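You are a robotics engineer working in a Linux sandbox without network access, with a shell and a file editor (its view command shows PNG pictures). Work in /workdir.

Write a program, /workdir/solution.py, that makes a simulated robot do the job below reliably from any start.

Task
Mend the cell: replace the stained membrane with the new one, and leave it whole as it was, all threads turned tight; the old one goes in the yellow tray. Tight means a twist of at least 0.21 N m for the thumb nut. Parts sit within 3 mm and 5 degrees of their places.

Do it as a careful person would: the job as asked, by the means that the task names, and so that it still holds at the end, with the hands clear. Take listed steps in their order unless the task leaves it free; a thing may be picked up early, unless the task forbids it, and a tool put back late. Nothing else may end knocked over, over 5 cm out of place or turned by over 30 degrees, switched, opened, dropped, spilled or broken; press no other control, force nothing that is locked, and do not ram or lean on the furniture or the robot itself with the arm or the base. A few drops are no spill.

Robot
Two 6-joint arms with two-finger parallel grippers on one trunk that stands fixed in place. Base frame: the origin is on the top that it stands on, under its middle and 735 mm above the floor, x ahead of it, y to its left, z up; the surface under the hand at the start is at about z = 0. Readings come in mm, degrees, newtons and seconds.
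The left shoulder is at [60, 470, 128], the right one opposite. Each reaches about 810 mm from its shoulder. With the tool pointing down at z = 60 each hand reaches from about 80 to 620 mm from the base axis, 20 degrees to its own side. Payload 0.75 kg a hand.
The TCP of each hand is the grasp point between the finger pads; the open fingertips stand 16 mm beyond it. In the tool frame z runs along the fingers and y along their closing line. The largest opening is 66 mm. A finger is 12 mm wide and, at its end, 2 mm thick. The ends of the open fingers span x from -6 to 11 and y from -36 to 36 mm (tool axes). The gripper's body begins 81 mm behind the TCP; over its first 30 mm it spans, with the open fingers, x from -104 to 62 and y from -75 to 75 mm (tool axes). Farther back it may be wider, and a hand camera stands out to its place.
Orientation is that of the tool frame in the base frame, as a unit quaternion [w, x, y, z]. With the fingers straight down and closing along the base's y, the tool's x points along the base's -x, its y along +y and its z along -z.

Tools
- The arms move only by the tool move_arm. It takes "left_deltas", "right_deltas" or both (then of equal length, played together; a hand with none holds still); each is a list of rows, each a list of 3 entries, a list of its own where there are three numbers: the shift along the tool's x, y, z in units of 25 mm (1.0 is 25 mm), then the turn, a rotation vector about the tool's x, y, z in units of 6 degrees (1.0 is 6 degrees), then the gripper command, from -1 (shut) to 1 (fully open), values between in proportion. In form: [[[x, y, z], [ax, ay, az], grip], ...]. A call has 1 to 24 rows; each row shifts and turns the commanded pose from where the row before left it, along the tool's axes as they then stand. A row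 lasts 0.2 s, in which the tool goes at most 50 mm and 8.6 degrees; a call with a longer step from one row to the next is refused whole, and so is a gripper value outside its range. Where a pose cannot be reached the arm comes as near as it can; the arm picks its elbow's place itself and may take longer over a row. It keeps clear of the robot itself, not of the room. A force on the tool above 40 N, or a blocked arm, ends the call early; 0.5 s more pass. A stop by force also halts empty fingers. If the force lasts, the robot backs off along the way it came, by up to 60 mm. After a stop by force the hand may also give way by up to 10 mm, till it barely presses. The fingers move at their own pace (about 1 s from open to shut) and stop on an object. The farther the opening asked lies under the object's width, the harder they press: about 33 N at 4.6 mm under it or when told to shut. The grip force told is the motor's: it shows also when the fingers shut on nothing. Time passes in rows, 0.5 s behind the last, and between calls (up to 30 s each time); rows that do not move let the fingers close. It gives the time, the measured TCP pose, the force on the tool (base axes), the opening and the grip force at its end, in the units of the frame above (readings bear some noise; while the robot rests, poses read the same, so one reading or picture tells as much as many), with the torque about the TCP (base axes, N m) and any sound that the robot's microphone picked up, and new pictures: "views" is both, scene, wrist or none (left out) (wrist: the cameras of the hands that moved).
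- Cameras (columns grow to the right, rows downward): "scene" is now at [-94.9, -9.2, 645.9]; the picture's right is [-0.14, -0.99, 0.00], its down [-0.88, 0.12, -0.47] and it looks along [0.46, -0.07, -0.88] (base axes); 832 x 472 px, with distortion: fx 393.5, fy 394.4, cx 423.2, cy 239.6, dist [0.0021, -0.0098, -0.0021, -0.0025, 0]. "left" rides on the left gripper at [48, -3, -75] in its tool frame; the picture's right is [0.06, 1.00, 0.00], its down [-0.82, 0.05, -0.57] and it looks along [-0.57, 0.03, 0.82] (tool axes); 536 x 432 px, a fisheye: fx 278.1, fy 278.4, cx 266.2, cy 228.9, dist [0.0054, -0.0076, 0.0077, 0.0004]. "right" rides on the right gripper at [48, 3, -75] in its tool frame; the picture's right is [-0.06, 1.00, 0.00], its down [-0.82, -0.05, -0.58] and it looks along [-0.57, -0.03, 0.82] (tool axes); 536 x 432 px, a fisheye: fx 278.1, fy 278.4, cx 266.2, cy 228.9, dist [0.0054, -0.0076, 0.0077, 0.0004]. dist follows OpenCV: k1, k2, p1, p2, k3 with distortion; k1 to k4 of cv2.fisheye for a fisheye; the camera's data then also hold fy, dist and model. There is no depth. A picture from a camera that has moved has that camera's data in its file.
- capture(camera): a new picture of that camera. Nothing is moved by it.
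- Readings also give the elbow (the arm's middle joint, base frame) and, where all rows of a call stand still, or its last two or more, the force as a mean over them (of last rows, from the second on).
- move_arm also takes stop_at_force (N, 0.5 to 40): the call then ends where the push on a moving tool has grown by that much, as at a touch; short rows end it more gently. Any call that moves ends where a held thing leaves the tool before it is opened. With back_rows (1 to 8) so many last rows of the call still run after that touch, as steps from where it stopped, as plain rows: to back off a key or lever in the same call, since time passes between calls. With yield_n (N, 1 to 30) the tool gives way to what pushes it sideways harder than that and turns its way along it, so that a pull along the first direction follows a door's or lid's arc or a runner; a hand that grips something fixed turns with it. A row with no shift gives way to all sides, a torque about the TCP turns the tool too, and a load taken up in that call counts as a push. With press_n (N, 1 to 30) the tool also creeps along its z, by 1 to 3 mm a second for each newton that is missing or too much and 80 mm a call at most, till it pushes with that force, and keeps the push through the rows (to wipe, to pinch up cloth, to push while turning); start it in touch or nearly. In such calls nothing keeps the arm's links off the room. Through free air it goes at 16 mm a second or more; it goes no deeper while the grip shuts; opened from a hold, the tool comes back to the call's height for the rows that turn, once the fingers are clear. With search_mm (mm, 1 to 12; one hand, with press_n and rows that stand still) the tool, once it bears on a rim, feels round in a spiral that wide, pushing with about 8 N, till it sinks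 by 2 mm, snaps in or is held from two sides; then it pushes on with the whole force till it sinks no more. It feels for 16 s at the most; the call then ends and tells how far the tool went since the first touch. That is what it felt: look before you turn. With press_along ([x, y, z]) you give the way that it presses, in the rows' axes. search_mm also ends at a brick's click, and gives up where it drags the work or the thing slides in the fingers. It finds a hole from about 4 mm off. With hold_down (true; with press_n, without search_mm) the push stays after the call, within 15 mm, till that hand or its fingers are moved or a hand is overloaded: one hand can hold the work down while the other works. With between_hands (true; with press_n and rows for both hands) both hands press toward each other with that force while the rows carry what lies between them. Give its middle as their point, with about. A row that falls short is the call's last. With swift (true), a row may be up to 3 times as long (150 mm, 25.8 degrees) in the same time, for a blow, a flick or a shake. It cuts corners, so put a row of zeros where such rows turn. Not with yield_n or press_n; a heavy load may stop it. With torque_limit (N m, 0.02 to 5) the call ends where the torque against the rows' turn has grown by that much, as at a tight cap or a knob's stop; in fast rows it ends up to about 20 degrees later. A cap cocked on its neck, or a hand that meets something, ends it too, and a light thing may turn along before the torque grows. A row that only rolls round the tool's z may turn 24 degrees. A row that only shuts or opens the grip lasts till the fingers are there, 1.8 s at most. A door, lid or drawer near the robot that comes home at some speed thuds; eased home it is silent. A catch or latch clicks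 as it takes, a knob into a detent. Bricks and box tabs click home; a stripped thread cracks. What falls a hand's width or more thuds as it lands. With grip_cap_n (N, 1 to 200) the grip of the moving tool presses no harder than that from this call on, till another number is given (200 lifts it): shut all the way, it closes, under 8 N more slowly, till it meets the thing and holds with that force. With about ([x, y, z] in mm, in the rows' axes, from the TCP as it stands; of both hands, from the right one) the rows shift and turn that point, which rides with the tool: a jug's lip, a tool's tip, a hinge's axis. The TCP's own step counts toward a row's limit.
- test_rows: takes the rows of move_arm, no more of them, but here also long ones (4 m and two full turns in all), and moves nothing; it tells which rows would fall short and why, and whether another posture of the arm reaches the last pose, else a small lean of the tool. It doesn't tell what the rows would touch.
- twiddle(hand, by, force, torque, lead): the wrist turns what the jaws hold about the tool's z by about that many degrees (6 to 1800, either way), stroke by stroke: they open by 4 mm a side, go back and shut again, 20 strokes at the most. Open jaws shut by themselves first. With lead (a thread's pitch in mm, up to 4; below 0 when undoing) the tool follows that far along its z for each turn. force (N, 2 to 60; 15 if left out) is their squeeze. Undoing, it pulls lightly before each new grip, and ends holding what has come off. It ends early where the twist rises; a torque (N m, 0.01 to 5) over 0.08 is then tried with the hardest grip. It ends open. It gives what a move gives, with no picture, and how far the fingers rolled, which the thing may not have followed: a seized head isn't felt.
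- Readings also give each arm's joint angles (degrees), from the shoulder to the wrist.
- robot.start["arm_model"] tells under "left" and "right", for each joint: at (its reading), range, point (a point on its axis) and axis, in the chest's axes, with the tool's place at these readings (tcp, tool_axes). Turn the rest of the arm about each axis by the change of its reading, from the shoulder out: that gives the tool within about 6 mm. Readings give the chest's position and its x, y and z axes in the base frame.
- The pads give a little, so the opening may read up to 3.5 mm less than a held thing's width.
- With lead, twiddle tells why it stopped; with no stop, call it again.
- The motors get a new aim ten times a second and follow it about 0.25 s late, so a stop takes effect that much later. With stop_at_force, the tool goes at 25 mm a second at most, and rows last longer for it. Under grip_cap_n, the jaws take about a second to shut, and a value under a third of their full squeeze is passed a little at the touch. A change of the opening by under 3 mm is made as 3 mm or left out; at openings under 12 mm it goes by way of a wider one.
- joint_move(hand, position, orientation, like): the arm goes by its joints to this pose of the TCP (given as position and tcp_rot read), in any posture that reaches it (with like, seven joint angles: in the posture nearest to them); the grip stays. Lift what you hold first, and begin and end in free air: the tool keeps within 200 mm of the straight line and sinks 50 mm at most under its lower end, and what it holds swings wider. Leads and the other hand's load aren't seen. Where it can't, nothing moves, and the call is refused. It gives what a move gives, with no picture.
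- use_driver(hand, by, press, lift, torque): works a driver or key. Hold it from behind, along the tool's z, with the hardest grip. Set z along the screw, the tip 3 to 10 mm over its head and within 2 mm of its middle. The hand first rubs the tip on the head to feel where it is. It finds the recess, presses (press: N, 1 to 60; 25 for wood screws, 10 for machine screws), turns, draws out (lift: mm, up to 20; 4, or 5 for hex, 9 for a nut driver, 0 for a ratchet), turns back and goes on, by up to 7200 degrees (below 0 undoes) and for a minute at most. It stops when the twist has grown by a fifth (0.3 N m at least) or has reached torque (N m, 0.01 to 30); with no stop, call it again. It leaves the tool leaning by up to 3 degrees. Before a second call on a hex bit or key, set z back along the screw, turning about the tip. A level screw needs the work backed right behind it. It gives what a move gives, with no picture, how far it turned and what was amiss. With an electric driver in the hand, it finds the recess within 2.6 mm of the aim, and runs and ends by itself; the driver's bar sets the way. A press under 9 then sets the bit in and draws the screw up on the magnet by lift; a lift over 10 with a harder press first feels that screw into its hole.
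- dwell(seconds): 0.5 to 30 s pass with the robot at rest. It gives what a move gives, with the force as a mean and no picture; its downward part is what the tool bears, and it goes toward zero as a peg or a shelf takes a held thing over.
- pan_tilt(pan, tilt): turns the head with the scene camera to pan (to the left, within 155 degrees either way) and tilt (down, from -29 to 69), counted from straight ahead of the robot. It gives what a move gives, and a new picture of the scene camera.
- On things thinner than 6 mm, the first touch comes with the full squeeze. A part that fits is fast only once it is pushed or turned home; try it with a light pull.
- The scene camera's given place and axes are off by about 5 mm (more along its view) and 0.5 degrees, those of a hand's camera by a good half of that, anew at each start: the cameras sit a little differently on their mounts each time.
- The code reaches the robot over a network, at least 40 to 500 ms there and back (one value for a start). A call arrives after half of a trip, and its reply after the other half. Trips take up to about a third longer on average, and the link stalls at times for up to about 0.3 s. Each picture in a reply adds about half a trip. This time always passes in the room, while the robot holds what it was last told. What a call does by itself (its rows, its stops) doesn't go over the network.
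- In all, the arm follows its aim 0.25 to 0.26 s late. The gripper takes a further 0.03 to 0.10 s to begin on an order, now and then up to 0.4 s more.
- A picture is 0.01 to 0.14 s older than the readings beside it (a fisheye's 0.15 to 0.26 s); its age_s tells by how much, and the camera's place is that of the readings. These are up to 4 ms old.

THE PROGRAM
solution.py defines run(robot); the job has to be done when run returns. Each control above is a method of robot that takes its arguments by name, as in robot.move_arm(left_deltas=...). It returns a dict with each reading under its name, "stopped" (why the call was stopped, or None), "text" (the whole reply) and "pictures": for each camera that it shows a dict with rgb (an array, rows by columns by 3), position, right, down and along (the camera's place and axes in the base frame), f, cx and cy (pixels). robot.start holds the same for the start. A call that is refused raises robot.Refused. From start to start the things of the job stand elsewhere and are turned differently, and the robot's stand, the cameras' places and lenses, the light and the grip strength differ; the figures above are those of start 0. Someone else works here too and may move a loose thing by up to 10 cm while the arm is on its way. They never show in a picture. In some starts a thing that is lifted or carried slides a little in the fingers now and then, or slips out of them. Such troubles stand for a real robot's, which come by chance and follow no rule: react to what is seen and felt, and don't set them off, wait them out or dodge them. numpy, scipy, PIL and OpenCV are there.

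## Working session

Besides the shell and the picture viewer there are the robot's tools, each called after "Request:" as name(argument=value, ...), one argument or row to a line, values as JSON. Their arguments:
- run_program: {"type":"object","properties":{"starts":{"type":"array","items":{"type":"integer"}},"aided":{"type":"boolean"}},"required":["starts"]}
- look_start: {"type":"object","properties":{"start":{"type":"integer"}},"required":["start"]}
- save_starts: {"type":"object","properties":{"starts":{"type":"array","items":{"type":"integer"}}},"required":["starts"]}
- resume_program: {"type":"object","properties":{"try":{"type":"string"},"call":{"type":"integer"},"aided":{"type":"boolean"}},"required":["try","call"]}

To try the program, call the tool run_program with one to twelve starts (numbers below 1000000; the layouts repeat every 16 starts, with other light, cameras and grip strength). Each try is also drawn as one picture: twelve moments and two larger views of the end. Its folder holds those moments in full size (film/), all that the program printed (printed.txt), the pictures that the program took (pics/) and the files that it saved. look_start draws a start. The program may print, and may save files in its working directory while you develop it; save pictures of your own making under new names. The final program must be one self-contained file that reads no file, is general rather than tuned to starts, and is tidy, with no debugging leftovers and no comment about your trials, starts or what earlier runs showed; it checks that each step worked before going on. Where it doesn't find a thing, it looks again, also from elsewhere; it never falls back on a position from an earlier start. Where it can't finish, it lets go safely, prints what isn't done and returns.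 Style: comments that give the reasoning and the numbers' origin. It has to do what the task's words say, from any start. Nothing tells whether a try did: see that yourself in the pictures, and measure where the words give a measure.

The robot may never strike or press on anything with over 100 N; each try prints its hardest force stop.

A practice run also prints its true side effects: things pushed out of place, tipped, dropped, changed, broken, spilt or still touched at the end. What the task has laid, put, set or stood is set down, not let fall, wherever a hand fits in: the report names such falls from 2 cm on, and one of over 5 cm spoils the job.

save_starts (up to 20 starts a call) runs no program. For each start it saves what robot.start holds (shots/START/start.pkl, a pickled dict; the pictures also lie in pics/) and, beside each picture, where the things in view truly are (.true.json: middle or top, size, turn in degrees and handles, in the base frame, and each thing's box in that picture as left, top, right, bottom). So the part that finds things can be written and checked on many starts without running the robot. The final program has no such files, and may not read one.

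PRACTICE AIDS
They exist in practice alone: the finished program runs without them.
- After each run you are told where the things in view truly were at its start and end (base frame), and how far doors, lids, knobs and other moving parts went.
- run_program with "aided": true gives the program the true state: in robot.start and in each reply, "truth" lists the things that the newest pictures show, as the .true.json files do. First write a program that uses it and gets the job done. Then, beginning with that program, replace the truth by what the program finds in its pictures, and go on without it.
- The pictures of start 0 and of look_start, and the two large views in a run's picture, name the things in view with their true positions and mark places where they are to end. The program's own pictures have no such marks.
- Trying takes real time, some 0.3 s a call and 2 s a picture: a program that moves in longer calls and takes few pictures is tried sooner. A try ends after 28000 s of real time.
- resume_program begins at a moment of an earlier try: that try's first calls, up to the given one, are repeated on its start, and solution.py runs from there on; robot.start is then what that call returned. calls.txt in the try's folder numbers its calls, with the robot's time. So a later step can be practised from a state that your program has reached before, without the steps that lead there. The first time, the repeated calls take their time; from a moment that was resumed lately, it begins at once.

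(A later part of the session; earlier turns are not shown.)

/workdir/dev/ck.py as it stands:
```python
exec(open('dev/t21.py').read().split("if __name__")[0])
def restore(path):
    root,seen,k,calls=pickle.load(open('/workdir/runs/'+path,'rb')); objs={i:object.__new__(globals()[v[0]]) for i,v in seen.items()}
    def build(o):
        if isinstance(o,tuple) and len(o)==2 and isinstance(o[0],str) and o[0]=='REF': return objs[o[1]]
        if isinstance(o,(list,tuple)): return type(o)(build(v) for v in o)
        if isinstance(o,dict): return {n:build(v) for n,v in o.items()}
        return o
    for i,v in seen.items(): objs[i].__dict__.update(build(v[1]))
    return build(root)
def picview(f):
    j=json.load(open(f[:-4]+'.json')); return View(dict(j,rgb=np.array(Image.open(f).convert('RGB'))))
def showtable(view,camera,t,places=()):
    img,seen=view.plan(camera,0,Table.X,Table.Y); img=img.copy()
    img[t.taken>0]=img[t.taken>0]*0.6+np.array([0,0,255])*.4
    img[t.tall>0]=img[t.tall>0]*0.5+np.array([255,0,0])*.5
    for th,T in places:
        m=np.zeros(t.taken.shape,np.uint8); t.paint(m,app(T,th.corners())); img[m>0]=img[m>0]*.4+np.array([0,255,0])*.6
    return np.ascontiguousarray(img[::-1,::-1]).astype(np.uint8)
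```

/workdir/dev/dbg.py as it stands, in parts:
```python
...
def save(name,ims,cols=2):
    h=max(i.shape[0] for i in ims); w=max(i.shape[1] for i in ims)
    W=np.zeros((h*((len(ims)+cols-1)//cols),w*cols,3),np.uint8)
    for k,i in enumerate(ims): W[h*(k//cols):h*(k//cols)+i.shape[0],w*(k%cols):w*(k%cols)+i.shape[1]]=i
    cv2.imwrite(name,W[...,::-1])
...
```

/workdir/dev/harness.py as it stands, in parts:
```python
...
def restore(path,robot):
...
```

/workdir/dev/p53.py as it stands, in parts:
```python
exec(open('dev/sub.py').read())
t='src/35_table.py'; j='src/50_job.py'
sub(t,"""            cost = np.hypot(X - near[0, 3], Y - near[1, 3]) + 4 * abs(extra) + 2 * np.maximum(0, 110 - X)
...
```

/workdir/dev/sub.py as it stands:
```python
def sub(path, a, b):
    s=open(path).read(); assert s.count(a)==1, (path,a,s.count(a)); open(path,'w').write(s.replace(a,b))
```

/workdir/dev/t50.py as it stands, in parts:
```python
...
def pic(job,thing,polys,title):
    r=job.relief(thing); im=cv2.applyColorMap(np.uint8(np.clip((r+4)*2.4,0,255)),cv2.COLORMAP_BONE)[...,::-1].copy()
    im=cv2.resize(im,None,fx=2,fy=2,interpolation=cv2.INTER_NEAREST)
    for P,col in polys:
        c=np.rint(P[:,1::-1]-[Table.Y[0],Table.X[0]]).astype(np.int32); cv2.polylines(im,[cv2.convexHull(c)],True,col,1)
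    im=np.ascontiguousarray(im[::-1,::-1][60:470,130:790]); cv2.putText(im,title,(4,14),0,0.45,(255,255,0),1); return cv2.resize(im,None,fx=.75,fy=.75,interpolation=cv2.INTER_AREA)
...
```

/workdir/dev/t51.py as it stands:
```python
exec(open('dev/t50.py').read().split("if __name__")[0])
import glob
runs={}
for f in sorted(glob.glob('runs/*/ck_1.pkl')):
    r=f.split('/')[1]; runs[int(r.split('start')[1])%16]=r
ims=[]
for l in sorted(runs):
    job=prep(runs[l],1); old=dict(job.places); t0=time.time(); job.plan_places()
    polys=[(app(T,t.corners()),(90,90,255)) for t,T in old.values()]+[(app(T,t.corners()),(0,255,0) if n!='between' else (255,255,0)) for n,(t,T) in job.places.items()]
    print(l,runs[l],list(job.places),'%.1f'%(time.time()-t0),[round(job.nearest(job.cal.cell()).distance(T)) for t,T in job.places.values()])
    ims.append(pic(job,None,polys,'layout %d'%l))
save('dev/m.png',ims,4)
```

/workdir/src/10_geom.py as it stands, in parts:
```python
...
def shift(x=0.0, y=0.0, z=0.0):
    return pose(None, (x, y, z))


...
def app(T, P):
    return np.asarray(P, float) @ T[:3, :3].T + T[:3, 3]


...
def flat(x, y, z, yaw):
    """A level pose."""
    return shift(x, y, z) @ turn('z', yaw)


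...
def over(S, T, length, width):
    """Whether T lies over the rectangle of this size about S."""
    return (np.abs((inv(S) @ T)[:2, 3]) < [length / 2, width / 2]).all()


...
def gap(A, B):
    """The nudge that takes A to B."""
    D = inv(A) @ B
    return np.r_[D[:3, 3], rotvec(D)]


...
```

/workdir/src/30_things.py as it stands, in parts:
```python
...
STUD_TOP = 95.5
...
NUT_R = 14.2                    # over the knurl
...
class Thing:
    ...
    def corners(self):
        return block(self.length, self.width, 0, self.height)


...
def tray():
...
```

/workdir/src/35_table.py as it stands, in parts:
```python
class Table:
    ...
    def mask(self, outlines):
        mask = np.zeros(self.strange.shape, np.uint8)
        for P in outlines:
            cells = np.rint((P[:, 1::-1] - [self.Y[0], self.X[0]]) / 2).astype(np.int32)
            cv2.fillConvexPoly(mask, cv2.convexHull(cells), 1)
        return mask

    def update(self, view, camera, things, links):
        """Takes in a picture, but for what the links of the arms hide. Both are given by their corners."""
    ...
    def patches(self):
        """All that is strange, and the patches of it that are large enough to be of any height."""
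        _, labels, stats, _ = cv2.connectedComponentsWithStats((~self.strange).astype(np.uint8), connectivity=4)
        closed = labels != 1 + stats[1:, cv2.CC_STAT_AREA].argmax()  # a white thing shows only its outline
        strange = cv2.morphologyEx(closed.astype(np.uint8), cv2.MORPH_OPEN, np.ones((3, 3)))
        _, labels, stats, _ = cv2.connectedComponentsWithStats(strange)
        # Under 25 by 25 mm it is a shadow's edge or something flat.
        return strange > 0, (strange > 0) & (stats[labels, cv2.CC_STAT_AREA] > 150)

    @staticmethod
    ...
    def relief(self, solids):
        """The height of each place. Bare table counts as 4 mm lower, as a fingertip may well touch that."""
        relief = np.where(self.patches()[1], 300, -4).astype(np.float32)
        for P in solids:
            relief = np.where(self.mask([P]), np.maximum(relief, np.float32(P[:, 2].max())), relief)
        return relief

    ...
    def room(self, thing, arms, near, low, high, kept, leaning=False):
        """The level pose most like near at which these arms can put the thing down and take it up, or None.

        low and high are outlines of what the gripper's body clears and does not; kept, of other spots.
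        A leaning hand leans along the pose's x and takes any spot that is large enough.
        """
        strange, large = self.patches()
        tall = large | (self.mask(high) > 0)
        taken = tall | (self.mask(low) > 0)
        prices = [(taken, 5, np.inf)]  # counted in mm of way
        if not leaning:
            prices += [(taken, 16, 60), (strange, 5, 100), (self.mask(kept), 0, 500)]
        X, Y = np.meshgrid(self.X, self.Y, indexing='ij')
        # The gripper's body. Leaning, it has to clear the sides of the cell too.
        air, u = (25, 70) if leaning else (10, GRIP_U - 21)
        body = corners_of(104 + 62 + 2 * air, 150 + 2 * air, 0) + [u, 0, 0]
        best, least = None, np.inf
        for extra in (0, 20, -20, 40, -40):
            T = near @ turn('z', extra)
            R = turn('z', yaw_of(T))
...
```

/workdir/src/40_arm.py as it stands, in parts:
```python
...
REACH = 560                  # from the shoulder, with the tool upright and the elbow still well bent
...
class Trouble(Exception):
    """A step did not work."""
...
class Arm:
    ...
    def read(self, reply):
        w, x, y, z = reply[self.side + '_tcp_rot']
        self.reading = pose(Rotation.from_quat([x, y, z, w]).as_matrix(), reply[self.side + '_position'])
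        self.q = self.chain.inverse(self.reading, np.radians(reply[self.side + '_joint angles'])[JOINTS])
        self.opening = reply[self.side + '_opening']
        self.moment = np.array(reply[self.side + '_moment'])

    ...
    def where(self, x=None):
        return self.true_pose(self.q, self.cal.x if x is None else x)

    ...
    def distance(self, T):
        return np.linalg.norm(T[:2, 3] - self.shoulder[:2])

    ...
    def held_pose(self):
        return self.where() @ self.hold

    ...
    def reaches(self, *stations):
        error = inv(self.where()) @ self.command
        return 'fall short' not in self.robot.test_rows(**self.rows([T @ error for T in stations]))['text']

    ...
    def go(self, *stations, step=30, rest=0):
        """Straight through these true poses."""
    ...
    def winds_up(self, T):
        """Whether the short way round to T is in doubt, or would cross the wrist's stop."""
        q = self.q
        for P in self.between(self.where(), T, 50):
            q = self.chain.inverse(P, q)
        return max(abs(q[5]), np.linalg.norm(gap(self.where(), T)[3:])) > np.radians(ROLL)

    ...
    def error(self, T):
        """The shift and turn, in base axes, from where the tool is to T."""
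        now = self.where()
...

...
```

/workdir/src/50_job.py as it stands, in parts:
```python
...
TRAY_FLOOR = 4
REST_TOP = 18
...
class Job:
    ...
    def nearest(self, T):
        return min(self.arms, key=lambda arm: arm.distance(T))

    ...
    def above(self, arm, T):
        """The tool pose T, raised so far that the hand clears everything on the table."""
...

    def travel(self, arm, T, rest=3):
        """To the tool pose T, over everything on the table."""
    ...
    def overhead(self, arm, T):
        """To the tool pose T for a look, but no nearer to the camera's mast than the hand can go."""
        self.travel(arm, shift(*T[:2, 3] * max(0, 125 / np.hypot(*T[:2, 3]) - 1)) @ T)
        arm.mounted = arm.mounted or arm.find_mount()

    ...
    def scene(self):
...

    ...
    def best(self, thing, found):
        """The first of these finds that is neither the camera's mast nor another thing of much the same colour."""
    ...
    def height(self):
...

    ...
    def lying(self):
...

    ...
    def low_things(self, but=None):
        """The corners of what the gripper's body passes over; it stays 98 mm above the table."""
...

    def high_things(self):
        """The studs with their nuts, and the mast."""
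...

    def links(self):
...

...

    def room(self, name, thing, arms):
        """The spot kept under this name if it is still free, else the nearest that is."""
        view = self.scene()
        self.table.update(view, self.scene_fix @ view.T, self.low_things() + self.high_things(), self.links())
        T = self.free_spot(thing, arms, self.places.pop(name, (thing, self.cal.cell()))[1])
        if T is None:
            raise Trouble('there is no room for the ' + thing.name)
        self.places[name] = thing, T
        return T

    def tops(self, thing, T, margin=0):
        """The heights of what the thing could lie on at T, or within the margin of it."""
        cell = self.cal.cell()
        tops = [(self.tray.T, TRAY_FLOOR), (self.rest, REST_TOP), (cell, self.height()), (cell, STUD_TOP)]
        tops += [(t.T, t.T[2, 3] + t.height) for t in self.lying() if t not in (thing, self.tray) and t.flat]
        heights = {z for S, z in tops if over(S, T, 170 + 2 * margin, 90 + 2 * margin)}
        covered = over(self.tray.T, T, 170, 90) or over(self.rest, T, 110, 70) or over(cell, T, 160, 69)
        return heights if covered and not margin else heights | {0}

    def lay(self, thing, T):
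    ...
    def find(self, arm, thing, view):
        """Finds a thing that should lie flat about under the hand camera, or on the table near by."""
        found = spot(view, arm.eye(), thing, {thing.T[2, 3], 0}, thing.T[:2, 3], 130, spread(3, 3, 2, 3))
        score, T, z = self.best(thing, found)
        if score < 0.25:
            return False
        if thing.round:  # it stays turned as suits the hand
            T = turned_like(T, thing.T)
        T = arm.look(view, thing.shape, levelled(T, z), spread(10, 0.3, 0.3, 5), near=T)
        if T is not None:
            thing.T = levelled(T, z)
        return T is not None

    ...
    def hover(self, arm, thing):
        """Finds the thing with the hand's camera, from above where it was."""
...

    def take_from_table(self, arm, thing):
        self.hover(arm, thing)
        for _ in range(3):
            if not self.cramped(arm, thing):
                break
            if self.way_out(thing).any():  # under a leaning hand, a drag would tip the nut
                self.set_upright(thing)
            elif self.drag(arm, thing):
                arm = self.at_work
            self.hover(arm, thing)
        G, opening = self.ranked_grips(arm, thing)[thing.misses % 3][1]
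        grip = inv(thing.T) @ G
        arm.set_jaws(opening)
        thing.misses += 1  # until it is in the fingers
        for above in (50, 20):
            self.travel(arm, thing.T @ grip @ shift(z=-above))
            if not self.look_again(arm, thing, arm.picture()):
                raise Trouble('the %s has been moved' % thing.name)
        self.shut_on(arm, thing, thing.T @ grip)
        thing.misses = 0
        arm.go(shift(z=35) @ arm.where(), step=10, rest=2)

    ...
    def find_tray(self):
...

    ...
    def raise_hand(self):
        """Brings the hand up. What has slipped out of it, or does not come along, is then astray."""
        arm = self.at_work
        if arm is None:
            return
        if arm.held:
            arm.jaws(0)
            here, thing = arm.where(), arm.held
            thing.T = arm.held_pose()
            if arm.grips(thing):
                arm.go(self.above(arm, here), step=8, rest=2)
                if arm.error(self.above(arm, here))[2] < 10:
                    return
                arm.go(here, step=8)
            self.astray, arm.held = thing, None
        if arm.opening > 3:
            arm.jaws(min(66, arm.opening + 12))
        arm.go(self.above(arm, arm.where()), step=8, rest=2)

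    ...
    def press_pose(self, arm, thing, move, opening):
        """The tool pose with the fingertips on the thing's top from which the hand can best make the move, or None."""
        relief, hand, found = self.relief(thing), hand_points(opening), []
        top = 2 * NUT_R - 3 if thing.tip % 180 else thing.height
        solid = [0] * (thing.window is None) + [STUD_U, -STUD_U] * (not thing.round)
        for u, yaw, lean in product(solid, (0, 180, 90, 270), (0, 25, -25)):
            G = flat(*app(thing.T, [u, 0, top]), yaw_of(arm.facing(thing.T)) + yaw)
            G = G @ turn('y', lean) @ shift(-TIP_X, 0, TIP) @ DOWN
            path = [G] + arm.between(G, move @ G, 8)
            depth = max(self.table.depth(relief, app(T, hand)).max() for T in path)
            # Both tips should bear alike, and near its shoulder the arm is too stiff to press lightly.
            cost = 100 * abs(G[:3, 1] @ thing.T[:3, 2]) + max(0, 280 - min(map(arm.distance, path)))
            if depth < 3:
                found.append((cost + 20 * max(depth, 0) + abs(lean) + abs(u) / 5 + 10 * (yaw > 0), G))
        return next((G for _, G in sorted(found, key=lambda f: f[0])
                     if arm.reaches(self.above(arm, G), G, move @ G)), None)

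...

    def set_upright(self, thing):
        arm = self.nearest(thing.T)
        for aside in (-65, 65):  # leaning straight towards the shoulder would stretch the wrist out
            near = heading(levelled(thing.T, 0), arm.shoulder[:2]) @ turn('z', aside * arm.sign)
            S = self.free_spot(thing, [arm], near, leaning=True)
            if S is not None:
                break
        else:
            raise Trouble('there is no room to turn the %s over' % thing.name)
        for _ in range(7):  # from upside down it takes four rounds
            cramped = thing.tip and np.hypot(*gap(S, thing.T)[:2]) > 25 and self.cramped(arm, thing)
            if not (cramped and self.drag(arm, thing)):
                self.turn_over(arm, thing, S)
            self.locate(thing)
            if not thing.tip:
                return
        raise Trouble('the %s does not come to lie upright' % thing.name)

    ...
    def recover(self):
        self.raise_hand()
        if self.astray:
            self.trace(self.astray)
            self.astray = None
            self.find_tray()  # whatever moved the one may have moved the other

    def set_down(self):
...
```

View /workdir/dev/m.png

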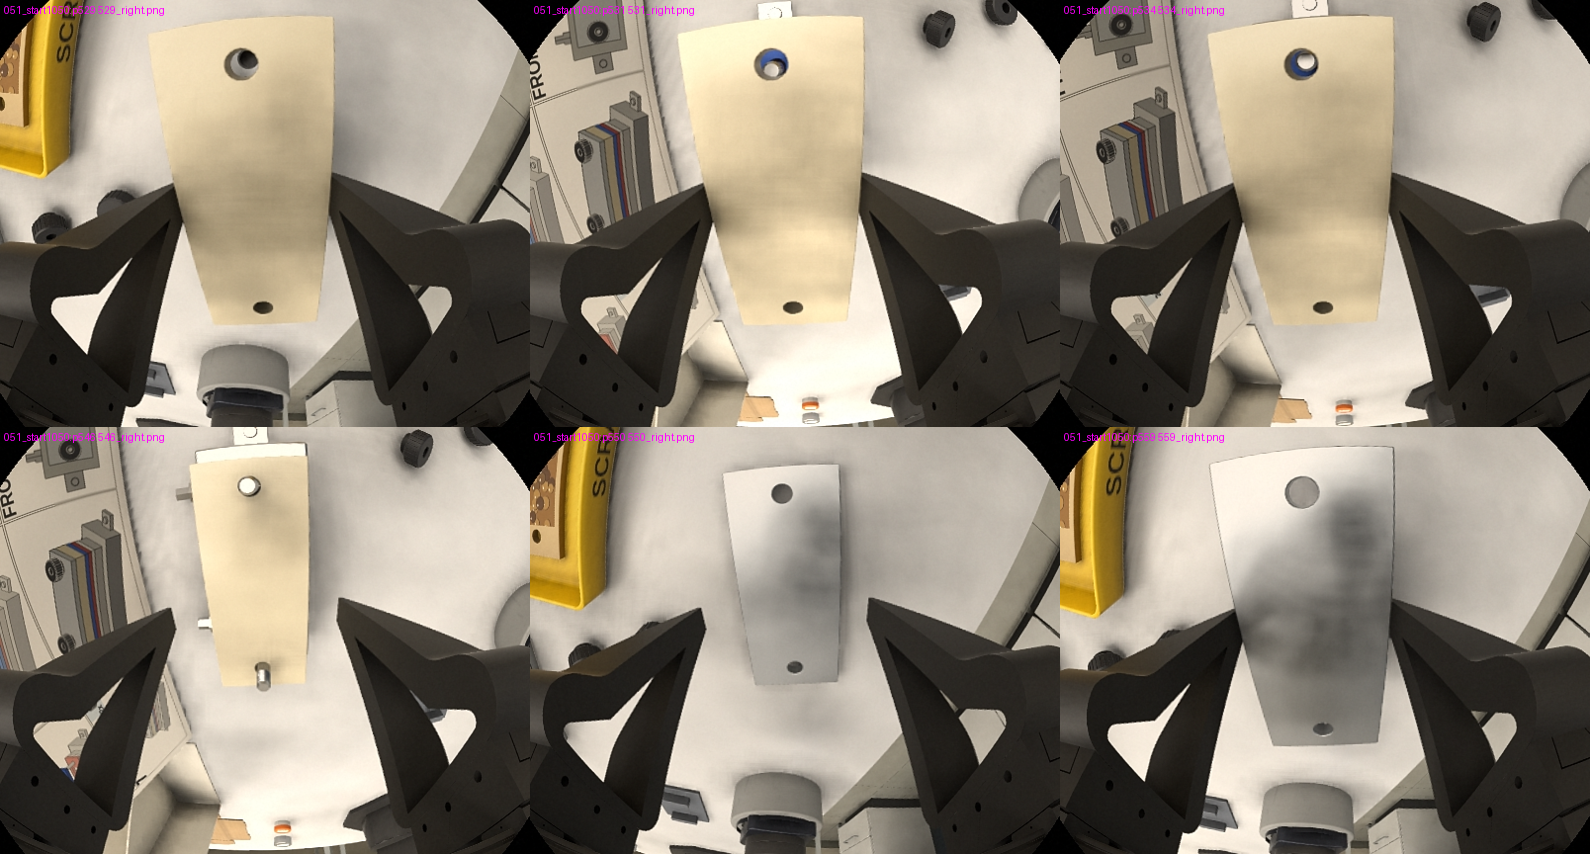

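```bash
cd /workdir; awk -F'[][ ]' '($2>=262 && $2<=280) || ($2>=400 && $2<=412) || ($2>=566 && $2<=584)' runs/051_start1044/log.txt | grep -v "    play" | cut -c1-200; echo; grep -E "room|STEP [1-4] " runs/051_start1053/log.txt runs/051_start1044/log.txt | cut -c1-120; awk -F'[][ ]' '($2>=356 && $2<=372)' runs/051_start1050/log.txt | cut -c1-180;  awk -F'[][ ]' '($2>=562 && $2<=576)' runs/051_start1041/log.txt | cut -c1-180
```

```text
[262 591]   measure feed spacer OK q 0.81 m 0.00 [ 0.1 -0.   0.1] [-0.3 -0.1 -0. ] at [213.5 190.9 118.1] true [219.0, 192.0] z116.0 yaw -90.0 tilt 1
[262 591]   spot cover block 0.57 (0.14) [303.8 218.2   8.9] yaw 90.4 z 8 true [309.0, 217.0] z8.0 yaw -90.0 tilt 0
[262 591]   look thing OK q 0.71 n 62 chi 0 [ 0.1 -0.3  0.3] [-0.1 -0.  -0.1] [304.2 218.3   8.2]
[263 598] PRINT Trouble while trying to take off the feed spacer: LET GO feed spacer [302. 217.].
[263 598] RECOVER after 
[264 600]   jaws 0 -> 0.0 26.0 at [302.3 218.5 134.5] F [-4.5  4.  -1. ] Mz 0.1
[267 603]   spot feed spacer 0.69 (0.28) [232.  202.1  12.7] yaw 74.9 z 20 true [240.0, 203.0] z0.0 yaw -105.0 tilt 30
[267 603]   lay feed spacer [232.  202.1  12.7] yaw 75 tilt 30 flat False 12.7 true [240.0, 203.0] z0.0 yaw -105.0 tilt 30
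[269 618]   spot yellow tray 0.69 (0.38) [ 226.2 -200.8   -0.6] yaw 90.4 z 0 true [230.0, -200.0] z0.0 yaw -90.0 tilt 0
[271 623]   look thing OK q 0.87 n 135 chi 1 [1.5 0.7 1.3] [ 1.6 -0.3  0. ] [232.3 203.5  14.1]
[271 623]   lay feed spacer [232.3 203.5  14.1] yaw 75 tilt 31 flat False 14.1 true [240.0, 203.0] z0.0 yaw -105.0 tilt 30
[271 623]   grips [(7, -21, 60), (10, 3, 60), (10, -9, 60)]
[272 623]   press [246.62 253.5   35.57] yaw -15.22 tilt [-0. -0.] move [-32. -16.] -40
[275 638]   settle True 2 err [-1.1  0.8  0.1] [ 0.1  0.2 -0.2] trim [-0.1 -0.4 -0.3] [0.1 0.  0.2]
[277 644] TEXT left hand out of reach, approached as far as the arm can: row 13 (row 13: joint 6 at its end (1 is at the shoulder); short by 3.0 mm and 3.0 degrees)
[277 644] PRINT drag ? l [232. 203.  14.] tilt 31 -> [232. 203.]
[277 644] PRINT Trouble while trying to take off the feed spacer: the left hand does not reach that pose.
[277 644] RECOVER after 
[278 645]   jaws 32.5 -> 32.3 0.1 at [244.6 216.4  34.5] F [-3.5  1.8  1.1] Mz 0.56
[400 930]   spot new membrane 0.72 (0.00) [215.9 318.   17.2] yaw 72.4 z 18 true [223.0, 318.0] z18.0 yaw -108.0 tilt 0
[400 930]   look thing OK q 0.86 n 88 chi 0 [ 0.  -0.  -0.5] [ 0.  -0.1  0. ] [216.3 317.7  17.9]
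[400 930]   grips [(0, 3, 62), (0, 15, 62), (0, -9, 62)]
[402 935]   look thing OK q 0.81 n 88 chi 1 [ 0.3 -0.7 -0.2] [ 0.  -0.2 -0.1] [217.  317.7  17.9]
[404 937]   look thing OK q 0.78 n 88 chi 1 [-0.4 -0.4  0.2] [-0.  -0.2  0.1] [217.3 317.2  18.1]
[408 949]   settle True 3 err [-1.2 -1.  -0.1] [-0.1 -0.  -0.2] trim [-1.9  0.9  0.1] [ 0.2 -0.1  2.2]
[409 950]   jaws 0 -> 51.5 32.9 at [219.2 321.   35.2] F [2.  0.8 0.3] Mz 0.01
[409 950] PRINT Trouble while trying to put on the new membrane: the fingers have missed the new membrane.
[409 950] RECOVER after 
[410 952]   jaws 63.5 -> 63.4 0.0 at [218.4 320.2  34.9] F [ 1.6 -1.  -2.2] Mz 0.02
[566 1312]   jaws 66 -> 66.0 0.2 at [304.7  39.4  96.4] F [-0.1 -0.7 -3.1] Mz 0.07
[568 1314]   look thing OK q 0.69 n 90 chi 3 [ 0.6  0.7 -0.5] [0.1 0.3 0. ] [305.3  34.8  76.5]
[568 1314] STEP 13 screw on the first thumb nut
[570 1317]   spot first thumb nut 0.58 (0.13) [165.1 122.4  -0.7] yaw -0.0 z 0 true [170.0, 123.0] z0.0 yaw -157.0 tilt 0
[570 1317]   look thing OK q 0.82 n 50 chi 0 [ 0.2 -0.3 -0.1] [0. 0. 0.] [165.4 122.6  -0.1]
[570 1317]   grips [(15, 0, 42), (15, 0, 42), (15, 0, 42)]
[570 1317]   press None move [80. 36.] 0
[570 1317] PRINT drag False l [165. 123.   0.] tilt 0 -> [165. 123.]
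[572 1323]   spot first thumb nut 0.70 (0.11) [165.6 122.6  -0.6] yaw -0.0 z 0 true [170.0, 123.0] z0.0 yaw -157.0 tilt 0
[572 1323]   look thing OK q 0.83 n 50 chi 0 [ 0.5 -0.1 -0.1] [0.  0.1 0. ] [166.1 122.7  -0.1]
[572 1323]   grips [(15, 0, 42), (15, 0, 42), (15, 0, 42)]
[572 1323]   press None move [ 72. -28.] 0
[572 1323] PRINT drag False l [166. 123.   0.] tilt 0 -> [166. 123.]
[574 1330]   spot first thumb nut 0.67 (0.20) [165.5 121.9  -0.4] yaw 0.0 z 0 true [170.0, 123.0] z0.0 yaw -157.0 tilt 0
[574 1330]   look thing OK q 0.87 n 50 chi 0 [-0.5  0.1 -0.1] [-0.  -0.1  0. ] [165.  122.1  -0.1]
[574 1330]   grips [(15, 0, 42), (15, 0, 42), (15, 0, 42)]
[574 1330]   press None move [104.  28.] 0
[574 1330] PRINT drag False l [165. 122.   0.] tilt 0 -> [165. 122.]
[576 1338]   spot first thumb nut 0.73 (0.17) [165.8 122.3  -0.8] yaw -0.0 z 0 true [170.0, 123.0] z0.0 yaw -157.0 tilt 0
[576 1338]   look thing OK q 0.82 n 50 chi 0 [ 0.6 -0.  -0.1] [0.  0.1 0. ] [166.4 122.4  -0.1]
[576 1338]   grips [(15, 0, 42), (15, 0, 42), (15, 0, 42)]
[578 1341]   look thing OK q 0.78 n 50 chi 1 [ 0.1  0.  -0.3] [ 0. -0. -0.] [166.5 122.5  -0.3]
[580 1343]   look thing OK q 0.69 n 50 chi 2 [-0.1 -0.3 -0.6] [ 0.1 -0.1 -0. ] [166.5 122.2  -0.5]
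[584 1354]   settle True 3 err [-0.7 -0.7 -0.1] [-0.   0.1 -0.2] trim [ 2.2 -3.3  5.4] [0.  0.  2.3]

runs/051_start1053/log.txt:[29 62] STEP 1 take off the first thumb nut
runs/051_start1053/log.txt:[80 167]   room first thumb nut [212.  80.] 90
runs/051_start1053/log.txt:[90 187] STEP 2 take off the second thumb nut
runs/051_start1053/log.txt:[143 294]   room second thumb nut [ 210. -112.] 90
runs/051_start1053/log.txt:[153 314] STEP 3 take off the clamp plate
runs/051_start1053/log.txt:[165 336]   room pile [120. -56.] 90
runs/051_start1053/log.txt:[186 388]   room pile [110.  66.] 110
runs/051_start1053/log.txt:[197 413] STEP 4 take off the cover block
runs/051_start1044/log.txt:[29 61] STEP 1 take off the first thumb nut
runs/051_start1044/log.txt:[82 173]   room first thumb nut [202. 118.] 90
runs/051_start1044/log.txt:[92 193] STEP 2 take off the second thumb nut
runs/051_start1044/log.txt:[141 291]   room second thumb nut [206. -74.] 90
runs/051_start1044/log.txt:[152 314] STEP 3 take off the clamp plate
runs/051_start1044/log.txt:[165 340]   room pile [302. 222.] 90
runs/051_start1044/log.txt:[196 448]   room pile [302. 222.] 90
runs/051_start1044/log.txt:[207 473] STEP 4 take off the cover block
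runs/051_start1044/log.txt:[359 845]   room between [130. -10.] 90
[357 783]   settle False 3 err [-0.1 -0.5  3.7] [-0.2 -0.  -0.1] trim [-3.4 -6.  15. ] [-2.2  0.8 -0. ]
[358 786]   lower 1 [-0.1 -0.5 -0.1] [-0.2  0.  -0.3] F [ 0.1  0.3 -0.6]
[360 788]   jaws 58 -> 57.8 0.0 at [140.6 -57.   16.9] F [ 0.5 -1.5 -0.4] Mz -0.03
[362 790]   look thing OK q 0.90 n 88 chi 2 [-0.4 -0.  -3.2] [0.3 0.1 0.2] [140.5 -60.7  -0.1]
[365 800]   spot new membrane 0.84 (0.00) [151.6 -53.8  -0.3] yaw 87.0 z 0 true [146.0, -52.0] z0.0 yaw -93.0 tilt 0
[365 800]   look thing OK q 0.92 n 88 chi 0 [-0.  -0.  -0.2] [ 0.1 -0.  -0. ] [151.6 -53.8  -0.1]
[365 800]   grips [(0, 3, 62), (0, 15, 62), (0, -9, 62)]
[365 800]   grips [(0, 3, 62), (0, 15, 62), (0, -9, 62)]
[367 804]   look thing FAIL q 0.05 n 88 chi 23 [ -0.8 -11.1   0.1] [-0.  -0.  -3.9] 
[367 804] PRINT Trouble while trying to put on the new membrane: the new membrane has been moved.
[367 804] RECOVER after 
[368 806]   jaws 66 -> 65.8 0.2 at [154.2 -59.   61. ] F [-0.7 -0.7  3.6] Mz 0.1
[371 811]   spot new membrane 0.79 (0.00) [224.3 -46.7   0.2] yaw 86.9 z 0 true [219.0, -46.0] z0.0 yaw -93.0 tilt 0
[371 811]   look thing OK q 0.89 n 97 chi 0 [ 0.  -0.1 -0.1] [0.1 0.  0.1] [224.4 -46.6  -0.1]
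[371 811]   grips [(0, 3, 62), (0, 15, 62), (0, -9, 62)]
[371 811]   grips [(0, 3, 62), (0, 15, 62), (0, -9, 62)]
[562 1326] STOPPED stopped in row 14 (left hand): the torque grew by the amount asked; the commanded pose is now the measured one
[562 1326]   roll 330 -> -78.0 at [260.3  86.8 112. ] F [-1.5  3.3  0.1] Mz -0.34 open 26.4
[563 1328]   jaws 40 -> 40.5 0.1 at [260.   87.5 112.2] F [-1.6  3.9 -1.6] Mz -0.04
[564 1329] STEP 14 screw on the second thumb nut
[567 1336]   spot second thumb nut 0.66 (0.00) [166.  -81.1   1.1] yaw 0.0 z 0 true [164.0, -80.0] z0.0 yaw -93.0 tilt 0
[567 1336]   look thing OK q 0.84 n 51 chi 0 [-0.   0.   0.1] [0. 0. 0.] [166.  -81.1   0.1]
[567 1336]   grips [(0, 0, 42), (0, 0, 36), (11, 0, 36)]
[569 1340]   look thing FAIL q 0.11 n 50 chi 14 [ 9.3 -3.  -0.1] [-0. -0.  0.] 
[569 1340] PRINT Trouble while trying to screw on the second thumb nut: the second thumb nut has been moved.
[569 1340] RECOVER after 
[570 1342]   jaws 53.8 -> 53.9 0.0 at [166.7 -83.4  69. ] F [-1.1 -0.4  2.4] Mz -0.06
[573 1346]   spot second thumb nut 0.66 (0.02) [171.4  -8.6  -1. ] yaw -0.0 z 0 true [170.0, -8.0] z0.0 yaw -91.0 tilt 0
[573 1346]   look thing OK q 0.80 n 52 chi 0 [ 0.1  0.  -0.2] [-0.  -0.1 -0. ] [171.5  -8.6  -0.1]
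[573 1346]   grips [(0, 0, 42), (0, 0, 42), (0, 0, 42)]
[573 1346]   grips [(0, 0, 42), (0, 0, 42), (0, 0, 42)]
[575 1351]   look thing OK q 0.82 n 51 chi 0 [0.  0.3 0.1] [ 0. -0.  0.] [171.7  -8.7   0.1]
```

```bash
cd /workdir; cat > dev/t52.py <<'EOF'
exec(open('dev/t50.py').read().split("if __name__")[0])
ims=[]
for a in sys.argv[1:]:
    run,k=a.split(':'); job=restore('%s/ck_%s.pkl'%(run,k))
    ims.append(pic(job,None,[(app(T,t.corners()),(0,255,0)) for t,T in job.places.values()],a))
save('dev/m.png',ims,3)
EOF
python3 dev/t52.py 051_start1044:6 051_start1044:13 051_start1053:3 051_start1053:4 051_start1040:4 051_start1040:5
```

```text
(no output)
```

View /workdir/dev/m.png

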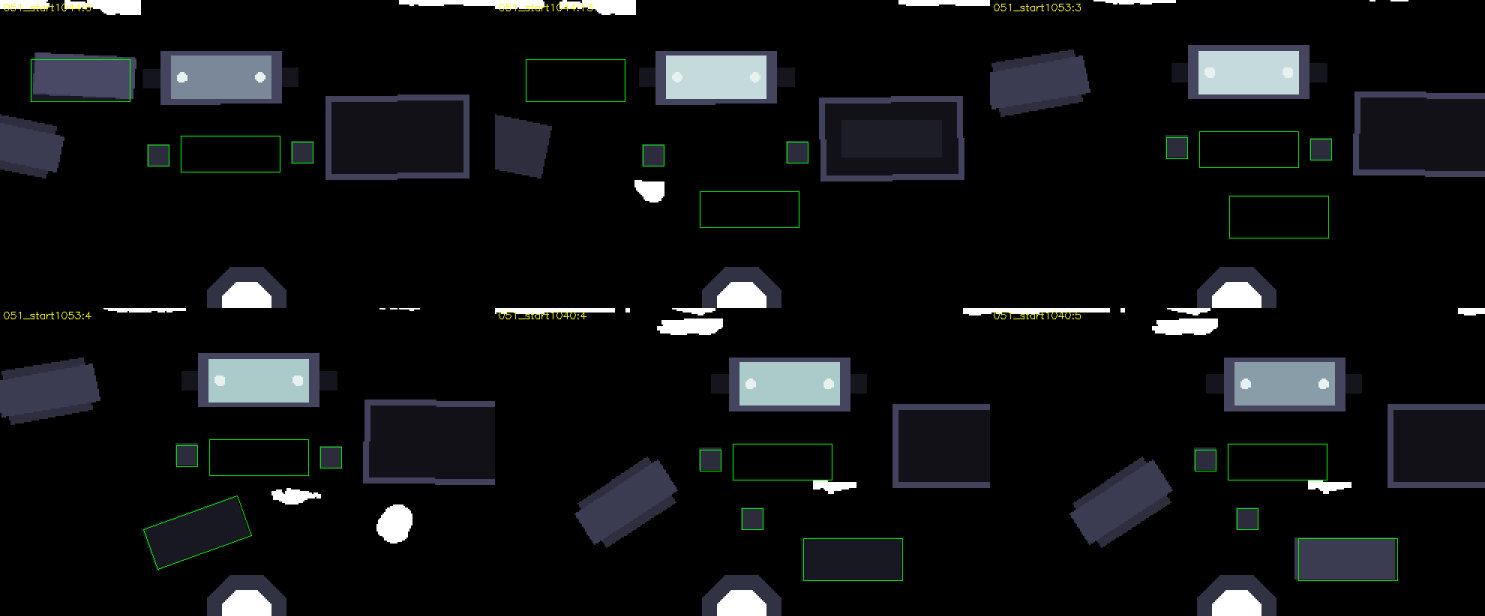

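```bash
cd /workdir; cp -r src src_051; cat > dev/p54.py <<'EOF'
exec(open('dev/sub.py').read())
t='src/35_table.py'; j='src/50_job.py'
sub(t,'''        """All that is strange, and the patches of it that are large enough to be of any height."""
''','''        """For each place, the area in square mm of the strange patch that lies there."""
''')
sub(t,"""        # Under 25 by 25 mm it is a shadow's edge or something flat.
        return strange > 0, (strange > 0) & (stats[labels, cv2.CC_STAT_AREA] > 150)
""","""        return 4 * stats[labels, cv2.CC_STAT_AREA] * (strange > 0)
""")
sub(t,"""        relief = np.where(self.patches()[1], 300, -4).astype(np.float32)
""","""        area = self.patches()  # seen aslant, a tall thing covers more than a stray nut does
        relief = np.select([area > 55 ** 2, area > 25 ** 2], [300, 2 * NUT_R], -4).astype(np.float32)
""")
sub(t,"""        strange, large = self.patches()
        tall = large | (self.mask(high) > 0)
""","""        area = self.patches()
        tall = (area > 25 ** 2) | (self.mask(high) > 0)  # anything smaller is flat, or a shadow's edge
""")
sub(t,"(strange, 5, 100)","(area > 0, 5, 100)")
sub(j,'''        """To the tool pose T for a look, but no nearer to the camera's mast than the hand can go."""
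        self.travel(arm, shift(*T[:2, 3] * max(0, 125 / np.hypot(*T[:2, 3]) - 1)) @ T)
''','''        """To the tool pose T for a look, but clear of the camera's mast and within reach."""
        T = shift(*T[:2, 3] * max(0, 125 / np.hypot(*T[:2, 3]) - 1)) @ T
        self.travel(arm, shift(*(T[:2, 3] - arm.shoulder[:2]) * min(0, REACH / arm.distance(T) - 1)) @ T)
''')
sub(j,'''    def room(self, name, thing, arms):
        """The spot kept under this name if it is still free, else the nearest that is."""
        view = self.scene()
        self.table.update(view, self.scene_fix @ view.T, self.low_things() + self.high_things(), self.links())
''','''    def look_at_table(self):
        view = self.scene()
        self.table.update(view, self.scene_fix @ view.T, self.low_things() + self.high_things(), self.links())

    def room(self, name, thing, arms):
        """The spot kept under this name if it is still free, else the nearest that is."""
        self.look_at_table()
''')
sub(j,"""        tops = [(self.tray.T, TRAY_FLOOR), (self.rest, REST_TOP), (cell, self.height()), (cell, STUD_TOP)]
        tops += [(t.T, t.T[2, 3] + t.height) for t in self.lying() if t not in (thing, self.tray) and t.flat]
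        heights = {z for S, z in tops if over(S, T, 170 + 2 * margin, 90 + 2 * margin)}
        covered = over(self.tray.T, T, 170, 90) or over(self.rest, T, 110, 70) or over(cell, T, 160, 69)
        return heights if covered and not margin else heights | {0}
""","""        tops = [(self.tray.T, 170, 90, TRAY_FLOOR), (self.rest, 110, 70, REST_TOP),
                (cell, 160, 69, self.height()), (cell, 0, 0, STUD_TOP)]
        tops += [(t.T, t.length, t.width, t.T[2, 3] + t.height) for t in self.lying()
                 if t not in (thing, self.tray) and t.flat]
        least = max([0] + [z for S, length, width, z in tops if over(S, T, length, width) and not margin])
        return {least} | {z for S, _, _, z in tops if z > least and over(S, T, 170 + 2 * margin, 90 + 2 * margin)}
""")
sub(j,"""        score, T, z = self.best(thing, found)
        if score < 0.25:
            return False
""","""        score, T, _ = self.best(thing, found)
        if score < 0.25:
            return False
        z = min(self.tops(thing, T) | {thing.T[2, 3]}, key=lambda z: abs(z - T[2, 3]))
""")
sub(j,"""    def take_from_table(self, arm, thing):
        self.hover(arm, thing)
""","""    def take_from_table(self, arm, thing):
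        before = thing.T
        self.hover(arm, thing)
        if thing.round and np.hypot(*gap(before, thing.T)[:2]) > 10:
            self.astray = thing
            raise Trouble('the %s has been moved, and may have fallen over' % thing.name)
""")
sub(j,"""        thing.misses += 1  # until it is in the fingers
""","""        self.astray, thing.misses = thing, thing.misses + 1  # until it is in the fingers
""")
sub(j,"""        thing.misses = 0
        arm.go(shift(z=35)""","""        self.astray, thing.misses = None, 0
        arm.go(shift(z=35)""")
sub(j,"""                if arm.error(self.above(arm, here))[2] < 10:
""","""                if arm.held_pose()[2, 3] > STUD_TOP:
""")
sub(j,"""            self.find_tray()  # whatever moved the one may have moved the other
""","""            self.find_tray()  # whatever moved the one may have moved others
            self.look_at_table()
""")
sub(j,"product(solid, (0, 180, 90, 270), (0, 25, -25))","product(solid, (0, 90, -90), (0, 25, -25))")
sub(j,"10 * (yaw > 0), G))","abs(yaw) / 9, G))")
sub(j,"""                     if arm.reaches(self.above(arm, G), G, move @ G)), None)""","""                     if not arm.winds_up(move @ G) and arm.reaches(self.above(arm, G), G, move @ G)), None)""")
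EOF
python3 dev/p54.py; python3 dev/lint.py; grep -n "def raise_hand" -A22 src/50_job.py; python3 dev/t51.py | cut -c1-120 | head -4;  python3 dev/t50.py 1041 1042 1050 | cut -c1-60,130-260
```

```text
undefined set()
unused defs set() unused attrs set() unused names {'MOST_TRIM', 'PER_ARM'}
unknown attrs set()
long lines []
669:    def raise_hand(self):
670-        """Brings the hand up. What has slipped out of it, or does not come along, is then astray."""
671-        arm = self.at_work
672-        if arm is None:
673-            return
674-        if arm.held:
675-            arm.jaws(0)
676-            here, thing = arm.where(), arm.held
677-            thing.T = arm.held_pose()
678-            if arm.grips(thing):
679-                arm.go(self.above(arm, here), step=8, rest=2)
680-                if arm.held_pose()[2, 3] > STUD_TOP:
681-                    return
682-                arm.go(here, step=8)
683-            self.astray, arm.held = thing, None
684-        if arm.opening > 3:
685-            arm.jaws(min(66, arm.opening + 12))
686-        arm.go(self.above(arm, arm.where()), step=8, rest=2)
687-
688-    def glance(self, arm, thing, T):
689-        """Whether the thing, fallen in any way, is to be seen with the hand at the level pose T."""
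690-        self.overhead(arm, T @ DOWN)
691-        view, centre = arm.picture(), thing.T[:2, 3]
0 051_start1040 ['between', 'pile', 'first thumb nut', 'second thumb nut'] 2.7 [440, 328, 532, 461]
1 051_start1041 ['between', 'pile', 'first thumb nut', 'second thumb nut'] 2.9 [465, 320, 245, 560]
2 051_start1042 ['between', 'pile', 'first thumb nut', 'second thumb nut'] 3.0 [431, 282, 537, 353]
3 049_start1043 ['between', 'pile', 'first thumb nut', 'second thumb nut'] 3.0 [418, 266, 512, 375]
1041 s4 cover block tilt 0 l depth [np.float64(15.0), np.flo cost 500 3.6s | r cost 62 1.5s way [12.  0.] turn -0 press (array([ 87., -86.,  32.]), 0) 0.1s
1042 s4 cover block tilt 0 r depth [np.float64(0.0), np.floa
1042 s8 new membrane tilt 21 r depth [np.float64(15.0), np.f l cost 239 1.3s way [ -4. 112.] turn -0 press (array([258., -20.,  25.]), 0) 0.2s | r cost 500 3.0s
1050 s3 clamp plate tilt 6 r depth [np.float64(7.0), np.floacost 52 1.6s way [-20.  24.] turn -0 press (array([233., -72.,  30.]), 0) 0.1s
1050 s4 cover block tilt 11 r depth [np.float64(0.0), np.flo
```

```bash
cd /workdir; cat > dev/p55.py <<'EOF'
exec(open('dev/sub.py').read())
j='src/50_job.py'
sub(j,"if arm.held_pose()[2, 3] > STUD_TOP:","if arm.held_pose()[2, 3] > STUD_TOP + 5:")
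sub(j,"""        self.astray, thing.misses = thing, thing.misses + 1  # until it is in the fingers
""","""        # Until it is in the fingers, this counts as a miss; after a second one it is looked for anew.
        self.astray, thing.misses = thing if thing.misses else None, thing.misses + 1
""")
sub(j,"""    def set_upright(self, thing):
        arm = self.nearest(thing.T)
""","""    def set_upright(self, thing):
        arm, thing.misses = self.nearest(thing.T), 0
""")
EOF
python3 dev/p55.py; python3 dev/lint.py; echo "MOST=3; RATE=0.016" > dev/xm.py; bash dev/build.sh - dev/x7b.py dev/xcommon.py dev/xm.py
```

```text
undefined set()
unused defs set() unused attrs set() unused names {'PER_ARM', 'MOST_TRIM'}
unknown attrs set()
long lines []
built
```

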